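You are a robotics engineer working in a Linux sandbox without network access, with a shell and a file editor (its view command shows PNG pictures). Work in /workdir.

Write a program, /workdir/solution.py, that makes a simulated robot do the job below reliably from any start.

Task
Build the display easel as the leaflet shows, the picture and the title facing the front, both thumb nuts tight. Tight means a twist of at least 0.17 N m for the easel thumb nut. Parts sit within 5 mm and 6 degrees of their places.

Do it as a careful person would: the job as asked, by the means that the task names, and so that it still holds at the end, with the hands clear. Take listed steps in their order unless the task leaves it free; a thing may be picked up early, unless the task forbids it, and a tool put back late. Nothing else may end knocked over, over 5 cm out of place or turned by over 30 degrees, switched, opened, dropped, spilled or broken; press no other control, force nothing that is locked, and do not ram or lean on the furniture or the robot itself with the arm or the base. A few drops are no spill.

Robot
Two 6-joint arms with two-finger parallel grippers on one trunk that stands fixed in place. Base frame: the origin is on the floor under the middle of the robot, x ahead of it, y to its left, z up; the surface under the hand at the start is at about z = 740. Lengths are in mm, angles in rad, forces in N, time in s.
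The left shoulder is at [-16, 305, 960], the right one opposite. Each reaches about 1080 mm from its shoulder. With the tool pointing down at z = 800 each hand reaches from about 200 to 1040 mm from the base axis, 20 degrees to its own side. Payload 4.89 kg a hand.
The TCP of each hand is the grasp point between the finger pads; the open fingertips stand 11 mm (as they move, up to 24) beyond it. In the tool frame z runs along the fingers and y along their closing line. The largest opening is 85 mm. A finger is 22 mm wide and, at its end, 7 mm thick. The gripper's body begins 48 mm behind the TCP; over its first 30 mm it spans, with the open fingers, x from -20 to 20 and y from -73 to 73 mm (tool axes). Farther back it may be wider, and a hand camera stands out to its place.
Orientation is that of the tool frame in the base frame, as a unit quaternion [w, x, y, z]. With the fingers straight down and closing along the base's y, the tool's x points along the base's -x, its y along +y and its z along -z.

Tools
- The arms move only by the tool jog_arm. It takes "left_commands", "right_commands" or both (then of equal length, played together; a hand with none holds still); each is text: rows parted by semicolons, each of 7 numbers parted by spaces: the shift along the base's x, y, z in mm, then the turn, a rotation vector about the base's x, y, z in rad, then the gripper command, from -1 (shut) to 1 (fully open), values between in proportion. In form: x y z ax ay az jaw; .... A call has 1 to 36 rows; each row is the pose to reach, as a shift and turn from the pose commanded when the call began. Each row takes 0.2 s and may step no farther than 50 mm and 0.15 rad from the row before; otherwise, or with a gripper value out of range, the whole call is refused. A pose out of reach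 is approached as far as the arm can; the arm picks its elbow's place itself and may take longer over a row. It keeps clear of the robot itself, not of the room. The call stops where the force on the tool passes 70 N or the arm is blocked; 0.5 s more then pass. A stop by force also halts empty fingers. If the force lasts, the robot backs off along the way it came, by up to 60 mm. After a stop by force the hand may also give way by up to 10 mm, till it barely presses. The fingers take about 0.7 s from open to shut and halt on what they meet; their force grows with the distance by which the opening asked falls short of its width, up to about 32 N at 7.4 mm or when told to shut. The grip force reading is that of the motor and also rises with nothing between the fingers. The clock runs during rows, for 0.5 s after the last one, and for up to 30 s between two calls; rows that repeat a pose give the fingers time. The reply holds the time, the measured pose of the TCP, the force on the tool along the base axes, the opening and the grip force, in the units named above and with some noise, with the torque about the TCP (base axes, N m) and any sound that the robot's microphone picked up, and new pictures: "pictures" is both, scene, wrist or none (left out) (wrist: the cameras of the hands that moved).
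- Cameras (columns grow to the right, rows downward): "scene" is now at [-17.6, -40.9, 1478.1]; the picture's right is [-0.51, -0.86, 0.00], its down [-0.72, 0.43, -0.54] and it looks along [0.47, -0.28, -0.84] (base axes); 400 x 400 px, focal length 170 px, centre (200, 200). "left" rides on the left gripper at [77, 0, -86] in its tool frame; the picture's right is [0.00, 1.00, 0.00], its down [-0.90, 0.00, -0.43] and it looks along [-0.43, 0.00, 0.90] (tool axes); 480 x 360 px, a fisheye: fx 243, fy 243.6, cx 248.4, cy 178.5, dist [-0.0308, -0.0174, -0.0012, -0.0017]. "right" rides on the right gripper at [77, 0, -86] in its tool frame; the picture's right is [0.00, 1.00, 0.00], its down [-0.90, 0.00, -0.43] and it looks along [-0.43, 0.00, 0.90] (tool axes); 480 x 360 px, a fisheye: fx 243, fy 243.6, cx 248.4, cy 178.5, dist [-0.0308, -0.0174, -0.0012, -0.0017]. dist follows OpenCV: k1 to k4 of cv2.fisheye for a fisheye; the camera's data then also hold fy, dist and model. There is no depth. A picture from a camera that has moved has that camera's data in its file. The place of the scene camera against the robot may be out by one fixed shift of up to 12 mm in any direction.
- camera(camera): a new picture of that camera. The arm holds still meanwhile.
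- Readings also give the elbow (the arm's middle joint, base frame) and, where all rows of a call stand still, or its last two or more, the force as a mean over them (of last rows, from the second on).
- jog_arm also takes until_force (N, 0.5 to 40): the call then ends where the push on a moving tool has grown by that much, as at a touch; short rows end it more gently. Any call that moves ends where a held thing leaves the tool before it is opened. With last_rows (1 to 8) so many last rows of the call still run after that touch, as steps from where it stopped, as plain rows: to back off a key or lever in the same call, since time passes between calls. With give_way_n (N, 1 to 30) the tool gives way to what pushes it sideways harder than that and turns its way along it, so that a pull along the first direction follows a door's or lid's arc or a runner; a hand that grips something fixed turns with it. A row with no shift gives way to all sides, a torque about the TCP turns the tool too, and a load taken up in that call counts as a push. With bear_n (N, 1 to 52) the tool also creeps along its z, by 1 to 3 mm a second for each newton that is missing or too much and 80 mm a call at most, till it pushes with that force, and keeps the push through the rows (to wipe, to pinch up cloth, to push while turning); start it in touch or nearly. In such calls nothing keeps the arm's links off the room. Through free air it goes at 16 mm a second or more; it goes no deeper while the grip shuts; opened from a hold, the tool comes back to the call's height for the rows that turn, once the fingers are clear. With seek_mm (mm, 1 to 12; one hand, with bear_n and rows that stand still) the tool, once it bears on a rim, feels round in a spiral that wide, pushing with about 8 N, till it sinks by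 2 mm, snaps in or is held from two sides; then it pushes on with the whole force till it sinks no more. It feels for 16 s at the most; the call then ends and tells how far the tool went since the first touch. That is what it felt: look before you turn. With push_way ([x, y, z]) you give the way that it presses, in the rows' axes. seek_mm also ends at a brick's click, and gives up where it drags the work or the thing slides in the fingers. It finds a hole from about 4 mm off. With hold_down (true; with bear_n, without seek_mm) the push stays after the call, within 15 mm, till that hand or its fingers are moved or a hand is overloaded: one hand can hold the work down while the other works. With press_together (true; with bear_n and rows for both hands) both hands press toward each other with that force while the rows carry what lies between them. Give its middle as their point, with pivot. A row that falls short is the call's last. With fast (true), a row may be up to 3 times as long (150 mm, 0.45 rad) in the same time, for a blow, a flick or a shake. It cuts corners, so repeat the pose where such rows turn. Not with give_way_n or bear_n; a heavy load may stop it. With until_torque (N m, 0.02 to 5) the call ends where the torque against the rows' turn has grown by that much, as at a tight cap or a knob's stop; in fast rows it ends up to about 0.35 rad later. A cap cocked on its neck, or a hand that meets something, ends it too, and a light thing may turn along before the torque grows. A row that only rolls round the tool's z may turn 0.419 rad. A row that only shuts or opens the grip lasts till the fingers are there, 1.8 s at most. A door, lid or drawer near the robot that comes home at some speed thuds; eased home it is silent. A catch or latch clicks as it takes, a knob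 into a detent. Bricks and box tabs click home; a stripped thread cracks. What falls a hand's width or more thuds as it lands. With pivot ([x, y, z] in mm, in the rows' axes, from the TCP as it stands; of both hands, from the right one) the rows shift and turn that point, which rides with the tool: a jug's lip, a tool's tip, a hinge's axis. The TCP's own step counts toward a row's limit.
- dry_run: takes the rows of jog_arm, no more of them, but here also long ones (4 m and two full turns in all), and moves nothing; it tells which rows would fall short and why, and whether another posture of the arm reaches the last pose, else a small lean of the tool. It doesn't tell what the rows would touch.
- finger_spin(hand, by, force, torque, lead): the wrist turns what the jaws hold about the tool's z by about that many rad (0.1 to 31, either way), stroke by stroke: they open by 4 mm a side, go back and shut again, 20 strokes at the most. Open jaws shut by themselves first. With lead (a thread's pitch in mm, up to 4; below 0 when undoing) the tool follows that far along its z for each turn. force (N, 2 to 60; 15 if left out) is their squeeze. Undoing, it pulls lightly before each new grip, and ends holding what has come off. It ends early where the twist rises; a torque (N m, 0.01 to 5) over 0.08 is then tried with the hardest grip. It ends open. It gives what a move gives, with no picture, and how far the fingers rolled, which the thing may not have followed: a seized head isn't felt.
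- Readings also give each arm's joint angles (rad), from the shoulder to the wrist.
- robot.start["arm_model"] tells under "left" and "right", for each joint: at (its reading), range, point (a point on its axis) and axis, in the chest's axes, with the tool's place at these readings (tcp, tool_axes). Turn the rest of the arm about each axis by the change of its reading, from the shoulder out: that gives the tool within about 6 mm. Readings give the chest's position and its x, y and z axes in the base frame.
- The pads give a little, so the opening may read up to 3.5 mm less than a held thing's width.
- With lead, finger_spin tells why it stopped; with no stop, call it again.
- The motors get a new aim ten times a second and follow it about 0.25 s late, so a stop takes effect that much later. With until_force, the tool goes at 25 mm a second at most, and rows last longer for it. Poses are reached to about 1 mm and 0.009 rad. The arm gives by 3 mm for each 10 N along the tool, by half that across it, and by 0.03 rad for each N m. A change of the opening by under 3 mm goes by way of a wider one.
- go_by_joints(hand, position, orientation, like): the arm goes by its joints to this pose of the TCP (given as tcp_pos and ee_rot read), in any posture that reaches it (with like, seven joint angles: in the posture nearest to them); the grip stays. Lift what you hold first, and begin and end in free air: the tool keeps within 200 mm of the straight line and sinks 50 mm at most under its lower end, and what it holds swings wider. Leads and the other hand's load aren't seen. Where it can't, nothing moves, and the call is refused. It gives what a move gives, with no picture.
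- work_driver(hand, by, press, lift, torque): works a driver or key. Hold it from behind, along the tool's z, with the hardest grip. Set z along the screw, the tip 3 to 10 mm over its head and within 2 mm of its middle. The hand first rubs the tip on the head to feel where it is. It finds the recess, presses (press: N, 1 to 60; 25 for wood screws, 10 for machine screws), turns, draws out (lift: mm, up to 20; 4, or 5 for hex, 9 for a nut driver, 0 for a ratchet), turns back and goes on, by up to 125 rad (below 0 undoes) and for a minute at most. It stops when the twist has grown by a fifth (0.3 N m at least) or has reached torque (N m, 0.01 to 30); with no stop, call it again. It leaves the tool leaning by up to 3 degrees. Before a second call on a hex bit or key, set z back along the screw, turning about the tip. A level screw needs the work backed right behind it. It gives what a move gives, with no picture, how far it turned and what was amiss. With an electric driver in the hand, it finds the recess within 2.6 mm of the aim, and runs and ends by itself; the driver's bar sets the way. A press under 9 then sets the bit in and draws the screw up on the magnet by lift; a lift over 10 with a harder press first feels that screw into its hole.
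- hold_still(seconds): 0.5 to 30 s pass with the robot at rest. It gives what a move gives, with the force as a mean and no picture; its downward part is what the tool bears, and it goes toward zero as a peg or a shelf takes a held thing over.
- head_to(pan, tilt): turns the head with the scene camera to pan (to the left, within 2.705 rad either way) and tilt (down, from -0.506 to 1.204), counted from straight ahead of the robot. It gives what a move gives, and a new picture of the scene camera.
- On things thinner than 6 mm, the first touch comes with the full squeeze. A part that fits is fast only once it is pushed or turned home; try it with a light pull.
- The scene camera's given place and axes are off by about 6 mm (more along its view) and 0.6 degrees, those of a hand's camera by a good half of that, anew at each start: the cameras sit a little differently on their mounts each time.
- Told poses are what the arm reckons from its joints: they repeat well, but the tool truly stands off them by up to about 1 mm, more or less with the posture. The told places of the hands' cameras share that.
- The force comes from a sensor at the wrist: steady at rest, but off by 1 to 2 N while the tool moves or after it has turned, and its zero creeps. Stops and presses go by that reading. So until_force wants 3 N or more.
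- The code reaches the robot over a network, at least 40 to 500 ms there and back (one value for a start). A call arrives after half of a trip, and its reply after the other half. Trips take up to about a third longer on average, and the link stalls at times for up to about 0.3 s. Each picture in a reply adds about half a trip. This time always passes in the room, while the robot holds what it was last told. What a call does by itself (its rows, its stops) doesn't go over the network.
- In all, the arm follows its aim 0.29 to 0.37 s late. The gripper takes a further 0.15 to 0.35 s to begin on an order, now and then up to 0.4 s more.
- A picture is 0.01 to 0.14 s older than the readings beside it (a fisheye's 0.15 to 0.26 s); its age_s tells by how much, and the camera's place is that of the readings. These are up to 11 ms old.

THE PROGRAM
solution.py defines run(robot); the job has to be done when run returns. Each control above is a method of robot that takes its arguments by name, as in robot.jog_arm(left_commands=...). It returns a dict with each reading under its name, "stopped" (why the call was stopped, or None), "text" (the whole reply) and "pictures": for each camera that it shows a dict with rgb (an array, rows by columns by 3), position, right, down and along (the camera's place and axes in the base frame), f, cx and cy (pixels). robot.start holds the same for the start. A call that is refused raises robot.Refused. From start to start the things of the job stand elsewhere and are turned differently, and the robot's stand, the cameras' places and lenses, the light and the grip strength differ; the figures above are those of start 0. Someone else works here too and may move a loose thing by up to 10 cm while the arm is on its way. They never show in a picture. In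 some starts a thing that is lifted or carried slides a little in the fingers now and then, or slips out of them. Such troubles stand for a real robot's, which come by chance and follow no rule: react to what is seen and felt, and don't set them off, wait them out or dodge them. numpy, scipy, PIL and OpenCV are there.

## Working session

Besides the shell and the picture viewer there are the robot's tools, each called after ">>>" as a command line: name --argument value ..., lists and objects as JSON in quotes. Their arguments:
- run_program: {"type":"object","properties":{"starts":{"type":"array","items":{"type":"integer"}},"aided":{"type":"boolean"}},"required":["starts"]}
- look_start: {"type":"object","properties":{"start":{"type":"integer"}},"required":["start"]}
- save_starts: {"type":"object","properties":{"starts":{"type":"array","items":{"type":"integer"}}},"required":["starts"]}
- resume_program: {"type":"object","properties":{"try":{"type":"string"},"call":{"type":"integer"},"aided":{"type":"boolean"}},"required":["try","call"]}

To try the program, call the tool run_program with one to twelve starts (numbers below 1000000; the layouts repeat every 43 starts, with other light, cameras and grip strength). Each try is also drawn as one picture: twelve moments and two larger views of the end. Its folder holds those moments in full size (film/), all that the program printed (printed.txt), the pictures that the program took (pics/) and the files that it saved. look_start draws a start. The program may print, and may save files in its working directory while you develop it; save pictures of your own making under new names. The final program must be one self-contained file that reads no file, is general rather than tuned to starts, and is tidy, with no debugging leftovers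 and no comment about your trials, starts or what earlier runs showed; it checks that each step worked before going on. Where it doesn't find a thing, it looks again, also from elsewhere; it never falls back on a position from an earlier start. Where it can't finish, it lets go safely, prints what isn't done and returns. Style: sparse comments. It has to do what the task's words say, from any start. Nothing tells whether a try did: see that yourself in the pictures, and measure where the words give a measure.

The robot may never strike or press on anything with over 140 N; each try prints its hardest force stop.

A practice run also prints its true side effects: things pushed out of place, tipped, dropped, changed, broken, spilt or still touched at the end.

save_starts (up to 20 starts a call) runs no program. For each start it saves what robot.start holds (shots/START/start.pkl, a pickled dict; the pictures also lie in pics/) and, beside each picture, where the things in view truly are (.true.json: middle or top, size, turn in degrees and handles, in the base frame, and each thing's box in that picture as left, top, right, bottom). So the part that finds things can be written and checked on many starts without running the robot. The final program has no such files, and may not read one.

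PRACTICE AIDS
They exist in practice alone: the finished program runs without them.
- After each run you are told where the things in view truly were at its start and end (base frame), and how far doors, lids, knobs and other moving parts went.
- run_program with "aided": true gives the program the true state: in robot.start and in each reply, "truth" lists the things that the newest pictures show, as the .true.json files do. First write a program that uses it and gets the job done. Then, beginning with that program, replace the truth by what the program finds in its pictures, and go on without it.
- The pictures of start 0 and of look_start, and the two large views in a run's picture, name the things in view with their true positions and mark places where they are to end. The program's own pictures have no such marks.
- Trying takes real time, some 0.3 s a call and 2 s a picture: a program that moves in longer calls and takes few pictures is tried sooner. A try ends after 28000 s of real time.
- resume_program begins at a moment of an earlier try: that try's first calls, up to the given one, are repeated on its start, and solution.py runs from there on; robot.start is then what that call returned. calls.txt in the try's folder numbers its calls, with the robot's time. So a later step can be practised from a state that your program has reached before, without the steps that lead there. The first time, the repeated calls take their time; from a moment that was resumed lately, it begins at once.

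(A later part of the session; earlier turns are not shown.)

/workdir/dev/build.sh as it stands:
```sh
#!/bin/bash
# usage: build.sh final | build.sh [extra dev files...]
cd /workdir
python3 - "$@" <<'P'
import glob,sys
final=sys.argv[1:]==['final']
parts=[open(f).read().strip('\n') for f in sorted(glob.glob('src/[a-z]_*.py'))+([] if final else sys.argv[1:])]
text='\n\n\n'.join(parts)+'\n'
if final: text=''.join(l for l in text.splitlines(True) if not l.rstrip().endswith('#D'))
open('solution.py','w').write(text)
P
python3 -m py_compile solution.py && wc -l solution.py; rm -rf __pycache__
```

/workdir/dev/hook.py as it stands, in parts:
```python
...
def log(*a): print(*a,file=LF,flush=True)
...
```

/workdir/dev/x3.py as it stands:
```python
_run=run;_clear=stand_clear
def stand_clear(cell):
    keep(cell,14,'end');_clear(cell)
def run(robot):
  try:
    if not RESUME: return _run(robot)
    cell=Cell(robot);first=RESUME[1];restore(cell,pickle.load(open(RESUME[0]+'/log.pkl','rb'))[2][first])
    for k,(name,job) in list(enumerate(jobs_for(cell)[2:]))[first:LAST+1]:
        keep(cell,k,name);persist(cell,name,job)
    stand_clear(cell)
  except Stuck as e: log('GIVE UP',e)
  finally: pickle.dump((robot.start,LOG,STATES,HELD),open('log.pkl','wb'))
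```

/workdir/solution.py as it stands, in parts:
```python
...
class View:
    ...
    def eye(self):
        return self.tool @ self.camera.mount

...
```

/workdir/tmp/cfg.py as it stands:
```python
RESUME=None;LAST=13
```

```bash
cd /workdir; cat src/a_geometry.py src/d_motion.py
```

```text
"""Builds the display easel. Lengths are in mm; poses are 4 x 4 matrices."""
import contextlib
import copy
import itertools
from functools import partial

import cv2
import numpy as np
from scipy.spatial.transform import Rotation

X, Y, Z = np.eye(3)
DEG = np.pi / 180
inv = np.linalg.inv


class Trouble(Exception):
    """A step did not work this time."""


class Slip(Trouble):
    """A held part has left the fingers."""

    def __init__(self, shape, point):
        super().__init__(f"the {shape.name} slipped out of the fingers")
        self.shape, self.point = shape, point


class Stuck(Exception):
    """The job cannot be finished."""


# ---------------------------------------------------------------- geometry

def norm(v):
    return np.linalg.norm(v, axis=-1)


def unit(v):
    return np.asarray(v, float) / (norm(v)[..., None] + 1e-12)


def wrap(angle, period=2 * np.pi):
    return (angle + period / 2) % period - period / 2


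def rotvec(T):
    return Rotation.from_matrix(T[..., :3, :3]).as_rotvec()


def pose(shift=(0, 0, 0), turn=(0, 0, 0)):
    shift, turn = np.broadcast_arrays(np.asarray(shift, float), np.asarray(turn, float))
    T = np.zeros(shift.shape[:-1] + (4, 4))
    T[..., :3, :3] = Rotation.from_rotvec(turn.copy()).as_matrix()
    T[..., :3, 3] = shift
    T[..., 3, 3] = 1
    return T


def turned(turn):
    return pose(turn=turn)


def frame(origin, x, z):
    z = unit(z)
    y = unit(np.cross(z, x))
    return np.vstack([np.column_stack([np.cross(y, z), y, z, origin]), [0, 0, 0, 1]])


def about(point, turn):
    return pose(point, turn) @ pose(-np.asarray(point, float))


def raised(T, height):
    return pose(height * Z) @ T


def put(T, points):
    points = np.asarray(points, float)
    shift = T[..., :3, 3] if T.ndim == 2 or points.ndim == 1 else T[..., None, :3, 3]
    return points @ np.swapaxes(T[..., :3, :3], -1, -2) + shift


def heading(T, axis=0):
    return np.arctan2(T[1, axis], T[0, axis])


def blend(A, B, shares):
    shares = np.asarray(shares, float)[:, None]
    T = turned(shares * rotvec(B @ inv(A))) @ A
    T[:, :3, 3] = A[:3, 3] + shares * (B[:3, 3] - A[:3, 3])
    return T


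def apart(A, B):
    return norm(A[:3, 3] - B[:3, 3]), norm(rotvec(A @ inv(B)))


def lines(*corners):
    return np.concatenate([blend(A, B, np.linspace(0, 1, 2 + int(apart(A, B)[0] / 15)))
                           for A, B in itertools.pairwise(corners)])


# ---------------------------------------------------------------- moving

UPPER_ARM, FOREARM, WRIST_SIDE, WRIST_OUT, HAND = 425.0, 392.0, 134.0, 100.0, 242.0
JOINT_RANGE = np.array([[-2.6, -1.3, 0.25, -1.9, 0.3, -3.0], [2.6, 1.9, 2.76, 1.9, 2.84, 3.0]])
WIDE = 85.2


def hand_turn(side, lean):
    """A hand that points down, with its camera to that side and leaning so far toward it (both in degrees)."""
    return turned(side * DEG * Z) @ turned(lean * DEG * Y) @ turned(np.pi * X)


def balls(low, high, radius, margin):
    """Spheres that fill a box, as rows of middle, radius and the gap that each must keep."""
    axes = [np.linspace(a + radius, b - radius, 2 + int((b - a - 2 * radius) / (1.9 * radius)))
            if b - a > 2.2 * radius else [(a + b) / 2] for a, b in zip(low, high)]
    return np.array([(*p, radius + margin) for p in itertools.product(*axes)])


def finger_balls(opening):
    y, z = opening / 2, tip_reach(opening)
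    one = np.vstack([balls((-11, y, z - 38), (11, y + 7.5, z), 3.75, 0.5),
                     balls((-7, y + 2, z - 42), (7, y + 13.5, z - 6), 5.75, 0.5),
                     [(x, y + d, z - h, 0.5) for x in (-11, 11) for d in (0, 7.5) for h in (0, 5, 10, 16)]])
    return np.vstack([one, one * [1, -1, 1, 1]])


def hand_balls(opening):
    y, z = opening / 2, tip_reach(opening)
    knee = gripper_knee(opening)
    links = [((y + 25, z - 51), knee, 7), ((y + 7, z - 46), (13, -77), 11), (knee, (28, -84), 7)]
    one = np.array([(x, *p, 10) for a, b, half in links for p in np.linspace(a, b, 4) for x in (-half, half)])
    rim = [(30 * np.cos(a), 30 * np.sin(a), -108, 11) for a in np.arange(12) * np.pi / 6]
    trunk = [(0, 0, -h, 44) for h in range(135, 270, 32)]
    camera = [(82, -6, -99, 20), (82, 6, -99, 20), (62, 0, -109, 9), (48, 0, -115, 9)]
    return np.vstack([one, one * [1, -1, 1, 1], rim, trunk, camera,
                      balls((-20, -36, -100), (20, 36, -50), 12, 2), balls((-54, -16, -123), (-28, 16, -81), 7, 1)])


def body_balls(body):
    out = np.vstack([balls(low, high, max(4, (high - low).min() / 2), 0.5) for low, high in body.shape.boxes])
    return np.column_stack([put(body.T, out[:, :3]), out[:, 3]])


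def gap_to(bodies, middles, radii):
    """The least gap between spheres and bodies; gaps over 40 count as 40."""
    least = 40.0
    radii = np.broadcast_to(radii, middles.shape[:-1]).ravel()
    middles = middles.reshape(-1, 3)
    for body in bodies:
        near = middles[:, 2] - radii < put(body.T, body.shape.corners)[:, 2].max() + least
        if near.any():
            local = (middles[near] - body.T[:3, 3]) @ body.T[:3, :3]
            for low, high in body.shape.boxes:
                out = np.maximum(low - local, local - high)
                least = min(least, (norm(np.maximum(out, 0)) + np.minimum(out.max(1), 0) - radii[near]).min())
    return least


class Arm:
    """One arm. Its angles here: azimuth, shoulder, elbow, wrist pitch, wrist swing and tool roll."""

    def __init__(self, cell, name):
        self.cell, self.name, self.side = cell, name, 1 if name == "left" else -1
        start = cell.reading
        self.base = np.add(start["chest position"], start["arm_model"][name]["point"][0])
        self.camera = Camera(MOUNT)
        self.aim, self.jaw, self.load, self.unladen = self.tool, 1.0, None, self.force
        self.rest = self.joints(np.array([[0.6 if self.side > 0 else -0.8, -0.5, 1.6, 0, np.pi / 2, 0]]))[-1][0]

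    @property
    def tool(self):
        w, x, y, z = self.cell.reading[self.name + "_ee_rot"]
        return pose(self.cell.reading[self.name + "_tcp_pos"], Rotation.from_quat([x, y, z, w]).as_rotvec())

    @property
    def opening(self):
        return self.cell.reading[self.name + "_grip_width"]

    @property
    def force(self):
        reading = self.cell.reading
        return np.array(reading.get(self.name + "_mean force", reading[self.name + "_ft_force"]))

    @property
    def other(self):
        return next(a for a in self.cell.arms if a is not self)

    def joints(self, q):
        """Elbow, wrist, the normal of the arm's plane, the wrist's axis and the tool poses at the angles q."""
        azimuth, shoulder, elbow, pitch, swing, roll = q.T[..., None]
        out = np.cos(azimuth) * X + np.sin(azimuth) * Y
        inward = self.side * np.cross(out, Z)
        upper, fore, axis, down = (np.sin(a) * out + np.cos(a) * Z
                                   for a in (shoulder, shoulder + elbow, pitch + np.pi / 2, pitch + np.pi))
        knee = self.base + UPPER_ARM * upper
        wrist = knee + FOREARM * fore
        z = np.sin(swing) * down + np.cos(swing) * inward
        x = -np.cos(roll) * axis - np.sin(roll) * np.cross(z, axis)
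        T = np.tile(np.eye(4), (len(q), 1, 1))
        T[:, :3] = np.stack([x, np.cross(z, x), z, wrist + WRIST_SIDE * inward + WRIST_OUT * axis + HAND * z], -1)
        return knee, wrist, inward, axis, T

    def solve(self, poses):
        """The angles for these tool poses."""
        T = np.reshape(poses, (-1, 4, 4))
        x, z = T[:, :3, 0], T[:, :3, 2]
        w = T[:, :3, 3] - HAND * z - self.base
        azimuth = np.arctan2(w[:, 1], w[:, 0]) + self.side * np.arcsin(np.minimum(WRIST_SIDE / norm(w[:, :2]), 1))
        out = np.cos(azimuth)[:, None] * X + np.sin(azimuth)[:, None] * Y
        inward = self.side * np.cross(out, Z)
        axis = self.side * unit(np.cross(inward, z))
        w = w - WRIST_OUT * axis
        far, up = (w * out).sum(1), w[:, 2]
        elbow = np.arccos(np.clip((far ** 2 + up ** 2 - UPPER_ARM ** 2 - FOREARM ** 2) / (2 * UPPER_ARM * FOREARM), -1, 1))
        shoulder = np.arctan2(far, up) - np.arctan2(FOREARM * np.sin(elbow), UPPER_ARM + FOREARM * np.cos(elbow))
        return np.column_stack([azimuth, shoulder, elbow, np.arctan2(-axis[:, 2], (axis * out).sum(1)),
                                np.arccos(np.clip((z * inward).sum(1), -1, 1)),
                                np.arctan2(-(x * np.cross(z, axis)).sum(1), -(x * axis).sum(1))])

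    def link_balls(self, q):
        knee, wrist, inward, axis, _ = self.joints(q)
        base = self.base + 0 * knee
        bones = [(base - 140 * Z, base + 15 * Z, 64, 3), (base + 60 * inward, base + 158 * inward, 62, 3),
                 (base + 138 * inward, knee + 138 * inward, 53, 9), (knee + 27 * inward, knee + 147 * inward, 58, 3),
                 (knee + 7 * inward, wrist + 7 * inward, 41, 10), (wrist - 13 * inward, wrist + 127 * inward, 41, 4),
                 (wrist + WRIST_SIDE * inward - 12 * axis, wrist + WRIST_SIDE * inward + 110 * axis, 41, 4)]
        middles = np.concatenate([np.linspace(a, b, n, axis=1) for a, b, _, n in bones], 1)
        return middles, np.concatenate([[r] * n for _, _, r, n in bones])

    def whole(self, T):
        """Coarse spheres round the links and the hand."""
        middles, radii = self.link_balls(self.solve(T))
        hand = put(np.reshape(T, (-1, 4, 4)), [(0, 0, -200), (0, 0, -140), (0, 0, -70), (0, 0, -15), (82, 0, -99)])
        return np.concatenate([middles, hand], 1), np.r_[radii, 48, 55, 75, 60, 28]

    def gap_to_arm(self, poses, other_at):
        (mine, r1), (theirs, r2) = self.whole(poses), self.other.whole(other_at)
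        return (norm(mine[:, :, None] - theirs[0]) - r1[:, None] - r2).min() - 25

    def clearance(self, poses, opening, ignore=(), load=None, near=(), other_at=None):
        """The least room to spare over these tool poses. The fingers may touch the bodies in near."""
        T = np.reshape(poses, (-1, 4, 4))
        q = self.solve(T)
        if len(q) > 1 and abs(np.diff(q, axis=0)).max() > 2:
            return -999.0
        stretch = UPPER_ARM * np.sin(q[:, 1]) + FOREARM * np.sin(q[:, 1] + q[:, 2])
        least = min(400 * np.minimum(q - JOINT_RANGE[0], JOINT_RANGE[1] - q).min(), stretch.min() - 110)
        if least < -40:
            return least
        things = [b for b in self.cell.obstacles if b not in ignore]
        middles, radii = self.link_balls(q)
        least = min(least, gap_to(things, middles[:, 6:], radii[6:] + 12))
        pieces = [(hand_balls(opening), things), (finger_balls(opening), [b for b in things if b not in near])]
        for piece, bodies in pieces + ([(body_balls(load), pieces[1][1])] if load else []):
            if least > -40:
                least = min(least, gap_to(bodies, put(T, piece[:, :3]), piece[:, 3]))
        if least > -40:
            mine, radii = self.whole(T)
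            own = norm(mine[:, -9:, None] - mine[:, None, :15]) - radii[-9:, None] - radii[:15]
            least = min(least, own.min() - 5, self.gap_to_arm(T, self.other.rest if other_at is None else other_at))
        return least

    def sweep(self, A, B):
        """Tool poses from A to B with all joints turning evenly."""
        q = self.solve([A, B])
        count = 2 + int(max(abs(q[1] - q[0]).max() / 0.08, apart(A, B)[0] / 15))
        return self.joints(np.linspace(q[0], q[1], count))[-1]

    def route(self, A, B, opening, load=None, ignore=(), other_at=None):
        """A free way from A to B, as a list of tool poses, or None."""
        def room(poses):
            return self.clearance(poses, opening, ignore, load, other_at=other_at)

        here, there = min(room(A), 10) - 1, min(room(B), 10) - 1
        if there < -1.5:
            return None
        need = min(here, there)
        front = -self.cell.table.T[:3, 1]
        shifts = [up * Z + out * front for up in (0, 30, 70, 120, 180, 250, 330) for out in (0, 70, 150)]
        ends = [[(norm(s), pose(s) @ T) for s in shifts] for T in (A, B)]
        ways = sorted(itertools.product(range(len(shifts)), repeat=2),
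                      key=lambda w: ends[0][w[0]][0] + ends[1][w[1]][0]
                      + norm(ends[0][w[0]][1][:3, 3] - ends[1][w[1]][1][:3, 3]))
        known, trees = {}, [[A[None]], [B[None]]]
        for way in ways:
            for end, (T, least) in enumerate(((A, here), (B, there))):
                if (end, way[end]) not in known:
                    P = ends[end][way[end]][1]
                    known[end, way[end]] = room(P) if room(lines(T, P)) >= least else -999
                    trees[end] += [lines(T, P)] * bool(known[end, way[end]] >= 8)
            P, Q = ends[0][way[0]][1], ends[1][way[1]][1]
            wanted = need if apart(A, B)[0] < 90 and not any(way) else 8
            if min(known[0, way[0]], known[1, way[1]]) >= wanted:
                across = self.sweep(P, Q)
                if room(across[::4]) >= wanted and room(across) >= wanted:
                    return np.concatenate([lines(A, P), across, lines(Q, B)])
        return self.detour(trees, lambda poses: room(poses[::-4]) >= 8 and room(poses) >= 8)

    def detour(self, trees, free):
        """Grows two trees of ways by random steps till they can be joined."""
        chance = self.cell.chance
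        for k in range(240 * all(len(tree) > 1 for tree in trees)):
            way = trees[k % 2][chance.integers(len(trees[k % 2]))]
            onward = self.sweep(way[-1], self.joints(self.solve(way[-1]) + chance.normal(0, 0.25, 6))[-1][0])
            if free(onward):
                trees[k % 2].append(np.concatenate([way, onward]))
                mate = min(trees[1 - k % 2], key=lambda w: norm(w[-1, :3, 3] - onward[-1, :3, 3]) + 10 * len(w))
                first, last = (mate, trees[1][-1]) if k % 2 else (trees[0][-1], mate)
                if free(self.sweep(first[-1], last[-1])):
                    return np.concatenate([first, self.sweep(first[-1], last[-1]), last[::-1]])
        return None

    def jog(self, poses, **options):
        """One call through these commanded poses."""
        T = np.reshape(poses, (-1, 4, 4))
        rows = np.column_stack([T[:, :3, 3] - self.aim[:3, 3], rotvec(T @ inv(self.aim)), np.full(len(T), self.jaw)])
        text = "; ".join(" ".join(f"{v:.4f}" for v in row) for row in rows)
        reply = self.cell.call("jog_arm", **{self.name + "_commands": text}, **options)
        short = "out of reach" in reply["text"]
        self.aim = self.tool if reply["stopped"] or short or "bear_n" in options else T[-1]
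        if self.load and reply["stopped"] and "force" not in reply["stopped"] and "bear_n" not in options:
            note(self, 'STOP')  #D
            self.cell.call("hold_still", seconds=1)
        if self.load and self.opening < self.load.width - 5:
            lost, self.load = self.load, None
            raise Slip(lost.shape, put(self.tool, lost.middle))
        if short or (reply["stopped"] and not {"until_force", "until_torque", "bear_n"} & set(options)):
            raise Trouble(reply["stopped"] or "a pose was out of reach")
        return reply

    def follow(self, poses, pace, **options):
        """Goes along the poses at about pace mm a row, easing in and out."""
        T = np.concatenate([[self.aim], np.reshape(poses, (-1, 4, 4))])
        effort = np.maximum(norm(np.diff(T[:, :3, 3], axis=0)) / pace,
                            norm(rotvec(T[1:] @ inv(T[:-1]))) / min(0.135, pace / 250)) + 1e-6
        marks = np.r_[0, np.cumsum(effort)]
        steps = np.r_[0.3, 0.7, np.ones(max(0, int(marks[-1]) - 1)), 0.7, 0.3] if marks[-1] > 0.5 else np.ones(1)
        at = np.interp(np.cumsum(steps) / steps.sum() * marks[-1], marks, np.arange(len(T)))
        index = np.minimum(at.astype(int), len(T) - 2)
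        rows = [blend(T[i], T[i + 1], [a - i])[0] for i, a in zip(index, at)]
        rows += [T[-1]] * (3 if "pictures" in options else 1)
        pieces = np.array_split(rows, 1 + (len(rows) - 1) // 22)
        for piece in pieces[:-1]:
            self.jog(piece)
        return self.jog(pieces[-1], **options)

    def go(self, target, opening=None, **options):
        """Goes to the pose by a free way; with an opening, the empty fingers take it on the way."""
        way = self.route(self.tool, target, max(self.opening, opening or 0), self.load)
        if way is None:
            raise Trouble(f"no free way for the {self.name} arm")
        if self.gap_to_arm(way, self.other.tool) < 25 and apart(self.other.tool, self.other.rest)[0] > 20:
            self.other.park()
        if opening is not None:
            self.jaw = min(1.0, opening / 42.5 - 1)
        return self.follow(way[1:], 32 if self.load else 46, **options)

    def park(self):
        way = self.route(self.tool, self.rest, self.opening, self.load, other_at=self.other.tool)
        if way is None:
            raise Trouble(f"the {self.name} arm cannot get out of the way")
        self.follow(way[1:], 46)

    def set_opening(self, opening, **options):
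        self.jaw = min(1.0, opening / 42.5 - 1)
        self.jog([self.aim] * 3, **options)

    def settle(self, target):
        """Trims the aim till the tool stands at the target, as nearly as its joints allow."""
        for _ in range(3):
            shift, turn = apart(self.tool, target)
            if shift < 0.7 and turn < 0.008:
                return
            self.jog(blend(self.aim, target @ inv(self.tool) @ self.aim, [1 - 0.3 / max(shift, 1)] * 2))

    def reach(self, shift, force, pace=3.0, **options):
        """Moves straight till it is there or meets something; returns how much of the way is left."""
        start, length, self.unladen = self.tool[:3, 3], norm(shift), self.force
        count = int(np.clip(length / pace + 1, 2, 35))
        self.jog(blend(self.aim, pose(shift) @ self.aim, np.arange(1, count + 1) / count), until_force=force, **options)
        return length - (self.tool[:3, 3] - start) @ unit(shift)

    def view(self):
        """The newest picture of this hand."""
        view = View(self.cell.reading["pictures"][self.name], self.camera, self.opening)
        view.tool[:3, 3] = self.tool[:3, 3]
        return view

    def look_from(self, target, opening=None):
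        self.go(target, opening, pictures="wrist")
        return self.view()
```

```bash
cd /workdir; cat >> dev/hook.py <<'E'
import os
log('cwd',os.getcwd())
E
dev/build.sh dev/hook.py tmp/cfg.py dev/x3.py; python3 -m pyflakes solution.py 2>&1 | head; python3 -c "
import numpy as np
X,Y,Z=np.eye(3)
print((0,0)@np.array([X,np.cross(X,-Z)]), 0-3*Z)"
```

```text
2154 solution.py
python3.13: No module named pyflakes
[0. 0. 0.] [ 0.  0. -3.]
```

```bash
cd /workdir; cat src/g_plan.py; cat src/b_shapes.py
```

```text
# ---------------------------------------------------------------- planning

HOVER = 55.0
SPARE = 50.0  # the cost of a grip that only serves a part which has rolled over


class Grip:
    """A way to hold a part: T is the tool's pose in the part's frame, with the fingertips at tip."""

    def __init__(self, tip, side, lean, width, cost=0.0):
        self.T = pose(tip) @ hand_turn(side, lean) @ pose(-tip_reach(width) * Z)
        self.width, self.cost = width, cost


def corner_drop(lean):
    """How far the lower corner of a leaning fingertip is below its middle."""
    return 11 * abs(np.sin(lean * DEG))


PLINTH.grips = [Grip((0, 14.5, 26.8), side, 0, 81) for side in (0, 180)]
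POST.grips = [Grip(put(turned(side * DEG * Z), (corner_drop(90 - lean) - 6.5, 0, 100)), side, lean, 16,
                   abs(lean - 55) / 5 + SPARE * (side != -90))
              for side in (-90, 0, 180) for lean in (45, 52, 60, 68, 76)]
PEG.grips = [Grip((0, -10.5, 1.2 + corner_drop(lean)), -90, lean, 20, lean - 26) for lean in (26, 33)]
LEDGE.grips = [Grip((-23.5 * s, 0, 2), 90 - 90 * s, 0, 44) for s in (1, -1)]
PICTURE.grips = [Grip((16 * s, 0, 76), 90 - 90 * s, 0, 16) for s in (1, -1)]
CLAMP.grips = [Grip((0, 0, 2), side, 0, 30) for side in (0, 180)]
RAIL.grips = [Grip((0, 0, 1.5), side, 0, 24) for side in (0, 180)]
WASHER.grips = [Grip((0, 0, 0.8), side, 0, 22, abs(side + 90) / 10) for side in (-90, -45, -135)]
NUT.grips = [Grip((0, 0, 2), side, 0, 24.5, abs(side + 90) / 10) for side in (-90, -45, -135)]
TITLE.grips = [Grip((0, 2, RECESS_DEPTH + 1.5 + corner_drop(lean)), -90, lean, 64, lean - 16) for lean in (16, 24)]
for _shape, _axis, _count in ((POST, Z, 2), (PEG, Y, 2), (LEDGE, Z, 2), (CLAMP, Z, 2), (RAIL, Z, 2),
                              (WASHER, Z, 12), (NUT, Z, 12)):
    _shape.likenesses = [about(_shape.middle, 2 * np.pi * k / _count * _axis) for k in range(_count)]
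for _shape in (RAIL, WASHER):
    _shape.likenesses += [about(_shape.middle, np.pi * X) @ _turn for _turn in _shape.likenesses]


class Step:
    """Fitting one part. In the plinth's frame: its seat, the stroke that takes it there, and the hand's way out."""

    def __init__(self, name, shape, seat, stroke, way_out):
        self.name, self.shape, self.seat = name, shape, pose(seat)
        self.travel, self.way, self.way_out = norm(stroke), unit(stroke), np.array(way_out, float)
        self.placed, self.rolled = False, 0.0


def leaflet_steps():
    def pair(shape, y, z, *rest):
        return [Step(f"{side} {shape.name}", shape, (x, y, z), *rest) for side, x in (("right", SPAN), ("left", -SPAN))]

    def single(shape, y, z, *rest):
        return [Step(shape.name, shape, (0, y, z), *rest)]

    foot = PLINTH.high[2] - SOCKET_DEPTH
    shoulder, tip, peg = foot + SHOULDER, foot + STUD_TIP, foot + SLOT - 4.5
    ledge = peg + 9.2
    picture = ledge + LEDGE.high[2] - GROOVE_DEPTH
    clamp = picture + PICTURE.high[2] - CLAMP_GROOVE_DEPTH
    washer = shoulder + RAIL.high[2]
    nut = washer + WASHER.high[2]
    return (pair(POST, POST_Y, foot, -SOCKET_DEPTH * Z, (0, -20, 22))
            + pair(PEG, POST_Y - 8, peg, 28 * Y, (0, -15, 30))
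            + single(LEDGE, POST_Y, ledge, (ledge - tip) * Z, (0, 0, 190))
            + single(PICTURE, POST_Y, picture, -GROOVE_DEPTH * Z, (0, 0, 50))
            + single(CLAMP, POST_Y, clamp, (clamp - tip) * Z, (0, 0, 50))
            + single(RAIL, POST_Y, shoulder, (shoulder - tip) * Z, (0, 0, 40))
            + pair(WASHER, POST_Y, washer, (washer - tip) * Z, (0, 0, 35))
            + pair(NUT, POST_Y, nut, (nut - tip) * Z, (0, 0, 35))
            + single(TITLE, RECESS_Y, PLINTH.high[2] - RECESS_DEPTH, -RECESS_DEPTH * Z, (0, -20, 35)))


class Hold:
    """One arm with one grip on a part; hand is the tool's pose in the frame of the part as it lies."""

    def __init__(self, arm, grip, hand, opening, cost):
        self.arm, self.grip, self.hand, self.opening, self.cost = arm, grip, hand, opening, cost
        self.held = hand


def crowding(room):
    return 0.6 * max(0.0, 12 - room)


def hold_for(arm, part, T, grip, likeness=np.eye(4), need=1.5):
    """How the arm would take the part, lying at T, with this grip; None if there is no room."""
    hand = likeness @ grip.T
    at = T @ hand
    if at[2, 2] > -0.45 or abs(at[2, 1]) > 0.3:
        return None
    poses = [at, raised(at, 20), raised(at, HOVER)]
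    for play, cost in ((20, 0), (12, 2), (7, 6)):
        opening = min(WIDE, grip.width + play)
        room = arm.clearance(poses, opening, ignore=[part], near=arm.cell.under(part))
        if room > need:
            cost += arm.cell.chance.uniform(0, 4 * arm.cell.troubles)
            return Hold(arm, grip, hand, opening, grip.cost + cost + crowding(room) + abs(arm.solve(at)[0, 5]))
        if room < need - 8:
            break
    return None


def stroke_room(arm, step, plinth, grip_pose, width):
    start, end, out = (plinth @ pose(shift) @ step.seat @ grip_pose
                       for shift in (-(step.travel + 35) * step.way, 0 * Z, step.way_out))
    room = arm.clearance(lines(start, end, out), width + 16, ignore=arm.cell.built[:1 if step.shape is POST else None])
    if step.shape is NUT:
        hand = hand_balls(width + 16)
        spun = end @ turned(np.arange(12)[:, None] * np.pi / 6 * Z)
        room = min(room, gap_to(arm.cell.fixed, put(spun, hand[:, :3]), hand[:, 3] + 5))
    return room


def seatings(cell, step, plinth):
    """The arms and grips with which the step's part can be put in, each with a cost."""
    for arm, grip in itertools.product(cell.arms, step.shape.grips):
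        room = stroke_room(arm, step, plinth, grip.T, grip.width)
        if room > 3:
            yield arm, grip, crowding(room) + abs(arm.solve(plinth @ step.seat @ grip.T)[0, 5])


def direct_holds(part, T, seats, need=1.5):
    """The holds on the part, lying at T, that suit one of the seatings."""
    for (arm, grip, cost), likeness in itertools.product(seats, part.shape.likenesses):
        hold = hold_for(arm, part, T, grip, likeness, need)
        if hold:
            hold.cost += cost + norm(arm.tool[:3, 3] - T[:3, 3]) / 200
            hold.held = grip.T
            yield hold


def plain_holds(cell, part):
    """Ways to lift the part just to set it down elsewhere."""
    level, (length, width, height) = resting(part.shape, part.T)
    turns = part.shape.likenesses[:6] if part.shape in (WASHER, NUT) and abs(part.T[2, 2]) > 0.9 else [np.eye(4)]
    # Leaning fingers take the thin washer near their lower corners.
    grips = [Grip((x - 6 * (height < 7) * np.sign(lean) * np.cos(side * DEG), 0, max(0.9, height - 22) + corner_drop(lean)),
                  side, lean, width, abs(lean) / 4 + abs(x) / 8)
             for x in ((0, 45, -45, 80, -80) if length > 150 else (0,)) for side in (0, 180)
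             for lean in (0, 12, -12, 26, -26) if abs(lean) < 3 * height]
    if part.shape is PLINTH:
        level, grips = np.eye(4), PLINTH.grips
    holds = [hold_for(arm, part, part.T, grip, turn @ level) for arm in cell.arms for grip in grips for turn in turns]
    return [h for h in holds if h and h.grip.width < WIDE - 3]


def next_tops(shape, T):
    """The sides that may come to the top next as a part at T is turned upright; none if it is upright."""
    goals = [Z, -Z] if shape in (RAIL, PEG, WASHER) else [Z]
    stages = {PEG: [Y], NUT: [X, -X, Y, -Y], WASHER: goals, TITLE: goals}.get(shape, [X, -X])
    up = resting(shape, T)[0][:3, 2]
    return [] if shape is POST or max(goals @ up) > 0.9 else goals if max(stages @ up) > 0.9 else stages


def turning_holds(cell, part, T, need=1.5):
    """Holds with which the part, lying at T, can be turned a stage toward upright, to the pose hold.end."""
    shape = part.shape
    level, size = resting(shape, T)
    for top in next_tops(shape, T):
        pivot = frame(put(level, size * Z / 2), top, level[:3, 2])
        # A small part falls flat by itself from a slant.
        turn = np.arccos(top @ pivot[:3, 2]) / DEG - 25 * abs(top[2]) * (shape.length < 70)
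        after = turned(-turn * DEG * Y) @ inv(pivot)
        heights = np.array([size[2] / 2, -put(after, shape.vertices)[:, 2].min()])
        width = np.ptp(bulk(shape) @ pivot[:3, 1])
        palm = hand_balls(width)[hand_balls(width)[:, 2] < -60]
        for share in (0.5, 0.42, 0.58, 0.33, 0.67) if width < 70 else ():
            leans = np.array([share, 1 - share]) * turn
            through = min(heights / np.cos(leans * DEG))
            depth = min(28 - through, *(heights - 1.2 - corner_drop(leans)) / np.cos(leans * DEG))
            for side, lean in ((0, leans[0]), (180, -leans[0])):
                grip = Grip(put(turned(leans[0] * DEG * Y), -depth * Z), side, lean, width, 30 - 2 * (through + depth))
                if gap_to([Body(shape, inv(pivot @ grip.T))], palm[:, :3], palm[:, 3]) > 5:
                    for hold in filter(None, (hold_for(arm, part, T, grip, pivot, need) for arm in cell.arms)):
                        hold.end = raised(levelled(shape, T) @ pivot @ after, heights[1] - heights[0])
                        yield hold


def turned_place(cell, part):
    """A hold on the part and a free pose, a stage nearer to upright, to which it can bring it; or None."""
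    holds = sorted(turning_holds(cell, part, part.T), key=lambda h: h.cost)[:24]
    for places in itertools.zip_longest(*[free_places(cell, part, hold.end) for hold in holds]):
        for hold, end in zip(holds, places):
            if end is not None and hold.arm.clearance([end @ hold.hand, raised(end @ hold.hand, HOVER)],
                                                      hold.grip.width + 16, ignore=[part], near=[cell.table]) > 3:
                if not next_tops(part.shape, end) or any(turning_holds(cell, part, end, 8)):
                    return hold, end
    return None


def slides(cell, part):
    """Ways to press the fingertips on the part to slide it over the table."""
    level, (length, _, height) = resting(part.shape, part.T)
    opening, sides = (70, (90, -90)) if length > 100 else (4, range(0, 360, 45))
    found = []
    spots = (0, 55, -55) if length > 200 else (0,)
    for arm, x, side, lean in itertools.product(cell.arms, spots, sides, (18, -18, 30, -30, 42, -42)):
        corner = 11 * np.sign(lean) * hand_turn(side, lean)[:3, 0]
        grip = Grip(x * X + height * Z - corner, side, lean, opening)
        at = part.T @ level @ grip.T
        room = arm.clearance([at, raised(at, HOVER)], opening, ignore=[part], near=cell.under(part))
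        if room > 3:
            found.append(Hold(arm, None, level @ grip.T, opening, 25 + abs(lean) / 4 + abs(x) / 5 + 2 * crowding(room)))
    return found


def is_free(cell, part, T, gap):
    """Whether the part would lie on the table at T, that far from all else."""
    corners = put(inv(cell.table.T) @ T, part.shape.corners)
    if (abs(corners[..., :2]) > TABLE.high[:2] - 2 * gap).any():
        return False
    spheres = body_balls(Body(part.shape, np.eye(4)))
    others = [b for b in cell.obstacles if b is not part and b is not cell.table]
    return gap_to(others, put(T, spheres[:, :3]), spheres[:, 3]) > gap


def free_places(cell, part, start):
    """The level moves of the pose start at which the part would lie free, the nearest first."""
    middle = put(start, part.shape.middle)
    moves = np.array(list(itertools.product(range(-600, 601, 25), range(-425, 426, 25),
                                            range(-180, 180, 60 if part.shape in (WASHER, NUT) else 20))))
    moves = moves[(abs(moves[:, :2] + put(inv(cell.table.T), middle)[:2]) < TABLE.high[:2] - 40).all(1)]
    effort = norm(moves[:, :2]) + abs(moves[:, 2]) * (0.8 if part.shape.length > 100 else 0.3)
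    for x, y, yaw in moves[effort.argsort()[:4000]]:
        T = pose(cell.table.T[:3, :2] @ (x, y)) @ about(middle, yaw * DEG * Z) @ start
        if is_free(cell, part, T, 4 if part.shape is PLINTH else 10):
            yield T


def better_place(cell, part, suits):
    """A hold, and the nearest pose that suits to which it can bring the part; or None."""
    holds = []
    for group in (plain_holds(cell, part), slides(cell, part) if part.shape not in (PLINTH, PICTURE) else []):
        for arm in cell.arms:
            holds += sorted((h for h in group if h.arm is arm), key=lambda h: h.cost)[:5]
    holds.sort(key=lambda h: h.cost)
    for T in free_places(cell, part, levelled(part.shape, part.T)) if holds else ():
        can_slide = (not holds[-1].grip and apart(part.T, T)[1] < 0.9 and part.T[2, 3] - T[2, 3] < 4
                     and is_free(cell, part, lines(part.T, T), -4))
        if (holds[0].grip or can_slide) and suits(T):
            for hold in (h for h in holds if h.grip or can_slide):
                at = T @ hold.hand
                poses = [at, raised(at, HOVER)] if hold.grip else lines(part.T @ hold.hand, at, raised(at, HOVER))
                if hold.arm.clearance(poses, hold.opening, ignore=[part], near=[cell.table]) > 2.5:
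                    return hold, T
    return None

# ---------------------------------------------------------------- the kit

def rectangle(length, width, x=0.0, y=0.0):
    return np.array([[1, -1], [1, 1], [-1, 1], [-1, -1]]) * [length / 2, width / 2] + [x, y]


def circle(diameter, x=0.0, sides=32):
    a = np.arange(sides) * 2 * np.pi / sides
    return np.column_stack([np.cos(a), np.sin(a)]) * diameter / 2 / np.cos(np.pi / sides) + [x, 0]


class Shape:
    """A part's edges, as samples to be matched in pictures, and the boxes that it fills."""

    def __init__(self, name, spacing):
        self.name, self.spacing = name, spacing
        self.samples = np.zeros((0, 16))
        self.solids, self.boxes, self.grips, self.likenesses = [], [], [], [np.eye(4)]
        self.tops = [Z, -Z, X, -X, Y, -Y]

    def edge(self, a, b, face1, face2, width1=99, width2=99, smooth=False):
        a, b = np.array(a, float), np.array(b, float)
        length = norm(b - a)
        trim = min(0.25 * length, 0.6 * self.spacing)
        count = max(1, round((length - 2 * trim) / self.spacing))
        along = trim + (np.arange(count) + 0.5) / count * (length - 2 * trim)
        rest = np.r_[unit(b - a), unit(face1), unit(face2), width1, width2, smooth, length / count]
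        rows = np.column_stack([a + along[:, None] * unit(b - a), np.tile(rest, (count, 1))])
        self.samples = np.vstack([self.samples, rows])
        return self

    def prism(self, outline, low, high, place=np.eye(4), ends=(True, True)):
        ring = np.column_stack([outline, np.zeros(len(outline))])
        sides = np.roll(ring, -1, 0) - ring
        faces, up = unit(np.cross(sides, Z)) @ place[:3, :3].T, place[:3, 2]
        foot, top = put(place, ring + low * Z), put(place, ring + high * Z)
        smooth = len(ring) > 8
        widths = np.full(len(ring), 99.0) if smooth else norm(sides)
        for i in range(len(ring)):
            j = (i + 1) % len(ring)
            across = np.ptp(top @ faces[i])
            self.edge(foot[i], top[i], faces[i - 1], faces[i], widths[i - 1], widths[i], smooth)
            if ends[0]:
                self.edge(foot[i], foot[j], -up, faces[i], across, high - low)
            if ends[1]:
                self.edge(top[i], top[j], up, faces[i], across, high - low)
        return self.solid(np.vstack([foot, top]))

    def hole(self, outline, level, place=np.eye(4), side=1):
        rim = put(place, np.column_stack([outline, np.full(len(outline), level)]))
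        face, across = side * place[:3, 2], np.ptp(outline, axis=0).min()
        for a, b in zip(rim, np.roll(rim, -1, 0)):
            self.edge(a, b, face, face, across, across)
        return self

    def box(self, low, high):
        return self.solid(np.array(list(itertools.product(*zip(low, high))), float))

    def solid(self, points):
        self.solids.append(points)
        self.boxes.append((points.min(0), points.max(0)))
        self.vertices = np.vstack(self.solids)
        self.low, self.high = self.vertices.min(0), self.vertices.max(0)
        self.middle, self.length = (self.low + self.high) / 2, max(self.high - self.low)
        self.corners = np.array([c for b in self.boxes for c in itertools.product(*zip(*b))])
        return self


# Each part's frame is as it sits in the easel: origin at its foot, x to the right, y to the back.
SPAN, POST_Y, RECESS_Y = 88.0, 10.0, -36.0
SOCKET_DEPTH, RECESS_DEPTH, GROOVE_DEPTH, CLAMP_GROOVE_DEPTH = 24.0, 4.0, 6.0, 6.0
SLOT, SHOULDER, STUD_TIP, THREAD, PITCH = 52.0, 209.0, 237.0, 6.2, 1.0
FROM_FRONT, FROM_SIDE = frame((0, 0, 0), X, -Y), frame((0, 0, 0), Y, X)

PLINTH = Shape("plinth", 2.5).prism(rectangle(230, 110), 0, 30).hole(rectangle(66, 20, 0, RECESS_Y), 30)
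LEDGE = Shape("ledge", 2.5).prism(rectangle(216, 44), 0, 16).hole(rectangle(142, 18), 16)
CLAMP = Shape("clamp bar", 2.5).prism(rectangle(208, 30), 0, 16).hole(rectangle(142, 18), 0, side=-1)
RAIL = Shape("head rail", 2.5).prism(rectangle(208, 24), 0, 12)
for _x in (-SPAN, SPAN):
    PLINTH.hole(rectangle(16.6, 16.6, _x, POST_Y), 30)
    for _bar, _rim in ((LEDGE, rectangle(17.6, 17.6, _x)), (CLAMP, rectangle(17.6, 17.6, _x)),
                       (RAIL, circle(8, _x, 16))):
        _bar.hole(_rim, _bar.high[2]).hole(_rim, 0, side=-1)

POST = Shape("post", 2.0).prism(rectangle(16, 16), 2.5, SHOULDER - 2.5)
POST.prism(circle(6, sides=24), SHOULDER, STUD_TIP, ends=(False, True))
for _side in (1, -1):
    POST.hole(rectangle(6.6, 10.6, 0, SLOT), 8 * _side, FROM_FRONT, _side)

PEG = Shape("peg", 1.2).prism(rectangle(20, 18, 0, -9), 0, 10)
PEG.prism(rectangle(6, 24, 0, 12), 0, 10).box((-1.5, 24, 2), (1.5, 28, 8))
for _a, _b in itertools.pairwise([(3, 24, 10), (1.5, 28, 8), (-1.5, 28, 8), (-3, 24, 10)]):
    PEG.edge(_a, _b, Y + 1.5 * Z, Y + 1.5 * Z)
PICTURE = Shape("picture", 3.0).prism(rectangle(140, 16), 0, 100)
WASHER = Shape("washer", 1.5).prism(circle(22), 0, 6).hole(circle(6.4, sides=16), 6)
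WASHER.hole(circle(6.4, sides=16), 0, side=-1)
NUT = Shape("thumb nut", 1.5).prism(circle(24.5), 4, 14).hole(circle(6, sides=16), 14)
NUT.prism(circle(13, sides=24), 0, 4, ends=(True, False)).hole(circle(6, sides=16), 0, side=-1)
TITLE = Shape("title block", 1.5).prism(
    np.array([[9, 0], [9, 20], [3, 20], [-9, 6], [-9, 0]]), -32, 32, FROM_SIDE)
TITLE.tops.append(unit((0, 14, -12)))
STAND = Shape("picture block", 3.0).prism(rectangle(100, 50), 0, 18)
TABLE = Shape("table", 8.0).box((-390, -300, -40), (390, 300, 0))
for _a, _b in itertools.pairwise([(-340, -300, 0), (390, -300, 0), (390, 300, 0), (-340, 300, 0)]):
    TABLE.edge(_a, _b, Z, Z)
LEAFLET = Shape("leaflet", 6.0).hole(rectangle(420, 297, 0, 148.5), 0).box((-214, 0, -110), (214, 301, 4))
LEAFLET_LEAN = 62 * DEG
KIT = {PLINTH: 1, PICTURE: 1, LEDGE: 1, POST: 2, CLAMP: 1, RAIL: 1, TITLE: 1, NUT: 2, PEG: 2, WASHER: 2}

# The outline of the open gripper in its own camera; one half, in the tool frame.
GRIPPER = Shape("gripper", 1.0)
for _edge in np.array([[10.27, -48.66, 8.90, 9.72, -42.95, 9.39], [6.82, -42.6, 10.85, -3.92, -42.6, 10.79],
                       [-10.53, -42.6, 3.92, -10.57, -42.6, -24.79], [7.02, -56.06, -3.08, 7.21, -56.0, -22.08],
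                       [12.93, -32.97, -44.68, 13.56, -22.85, -56.57], [17.1, -39.89, -55.16, 16.71, -31.4, -65.22],
                       [11.42, -74.4, -42.67, 10.9, -73.0, -57.85], [25.18, -10.36, -56.36, 24.01, -5.92, -55.76],
                       [28.25, -4.23, -58.33, 25.32, -0.36, -57.95], [7.26, -66.89, -33.38, 7.21, -61.4, -31.32]]):
    for _side in (1, -1):
        GRIPPER.edge(_edge[:3] * [1, _side, 1], _edge[3:] * [1, _side, 1], X, -X)
```

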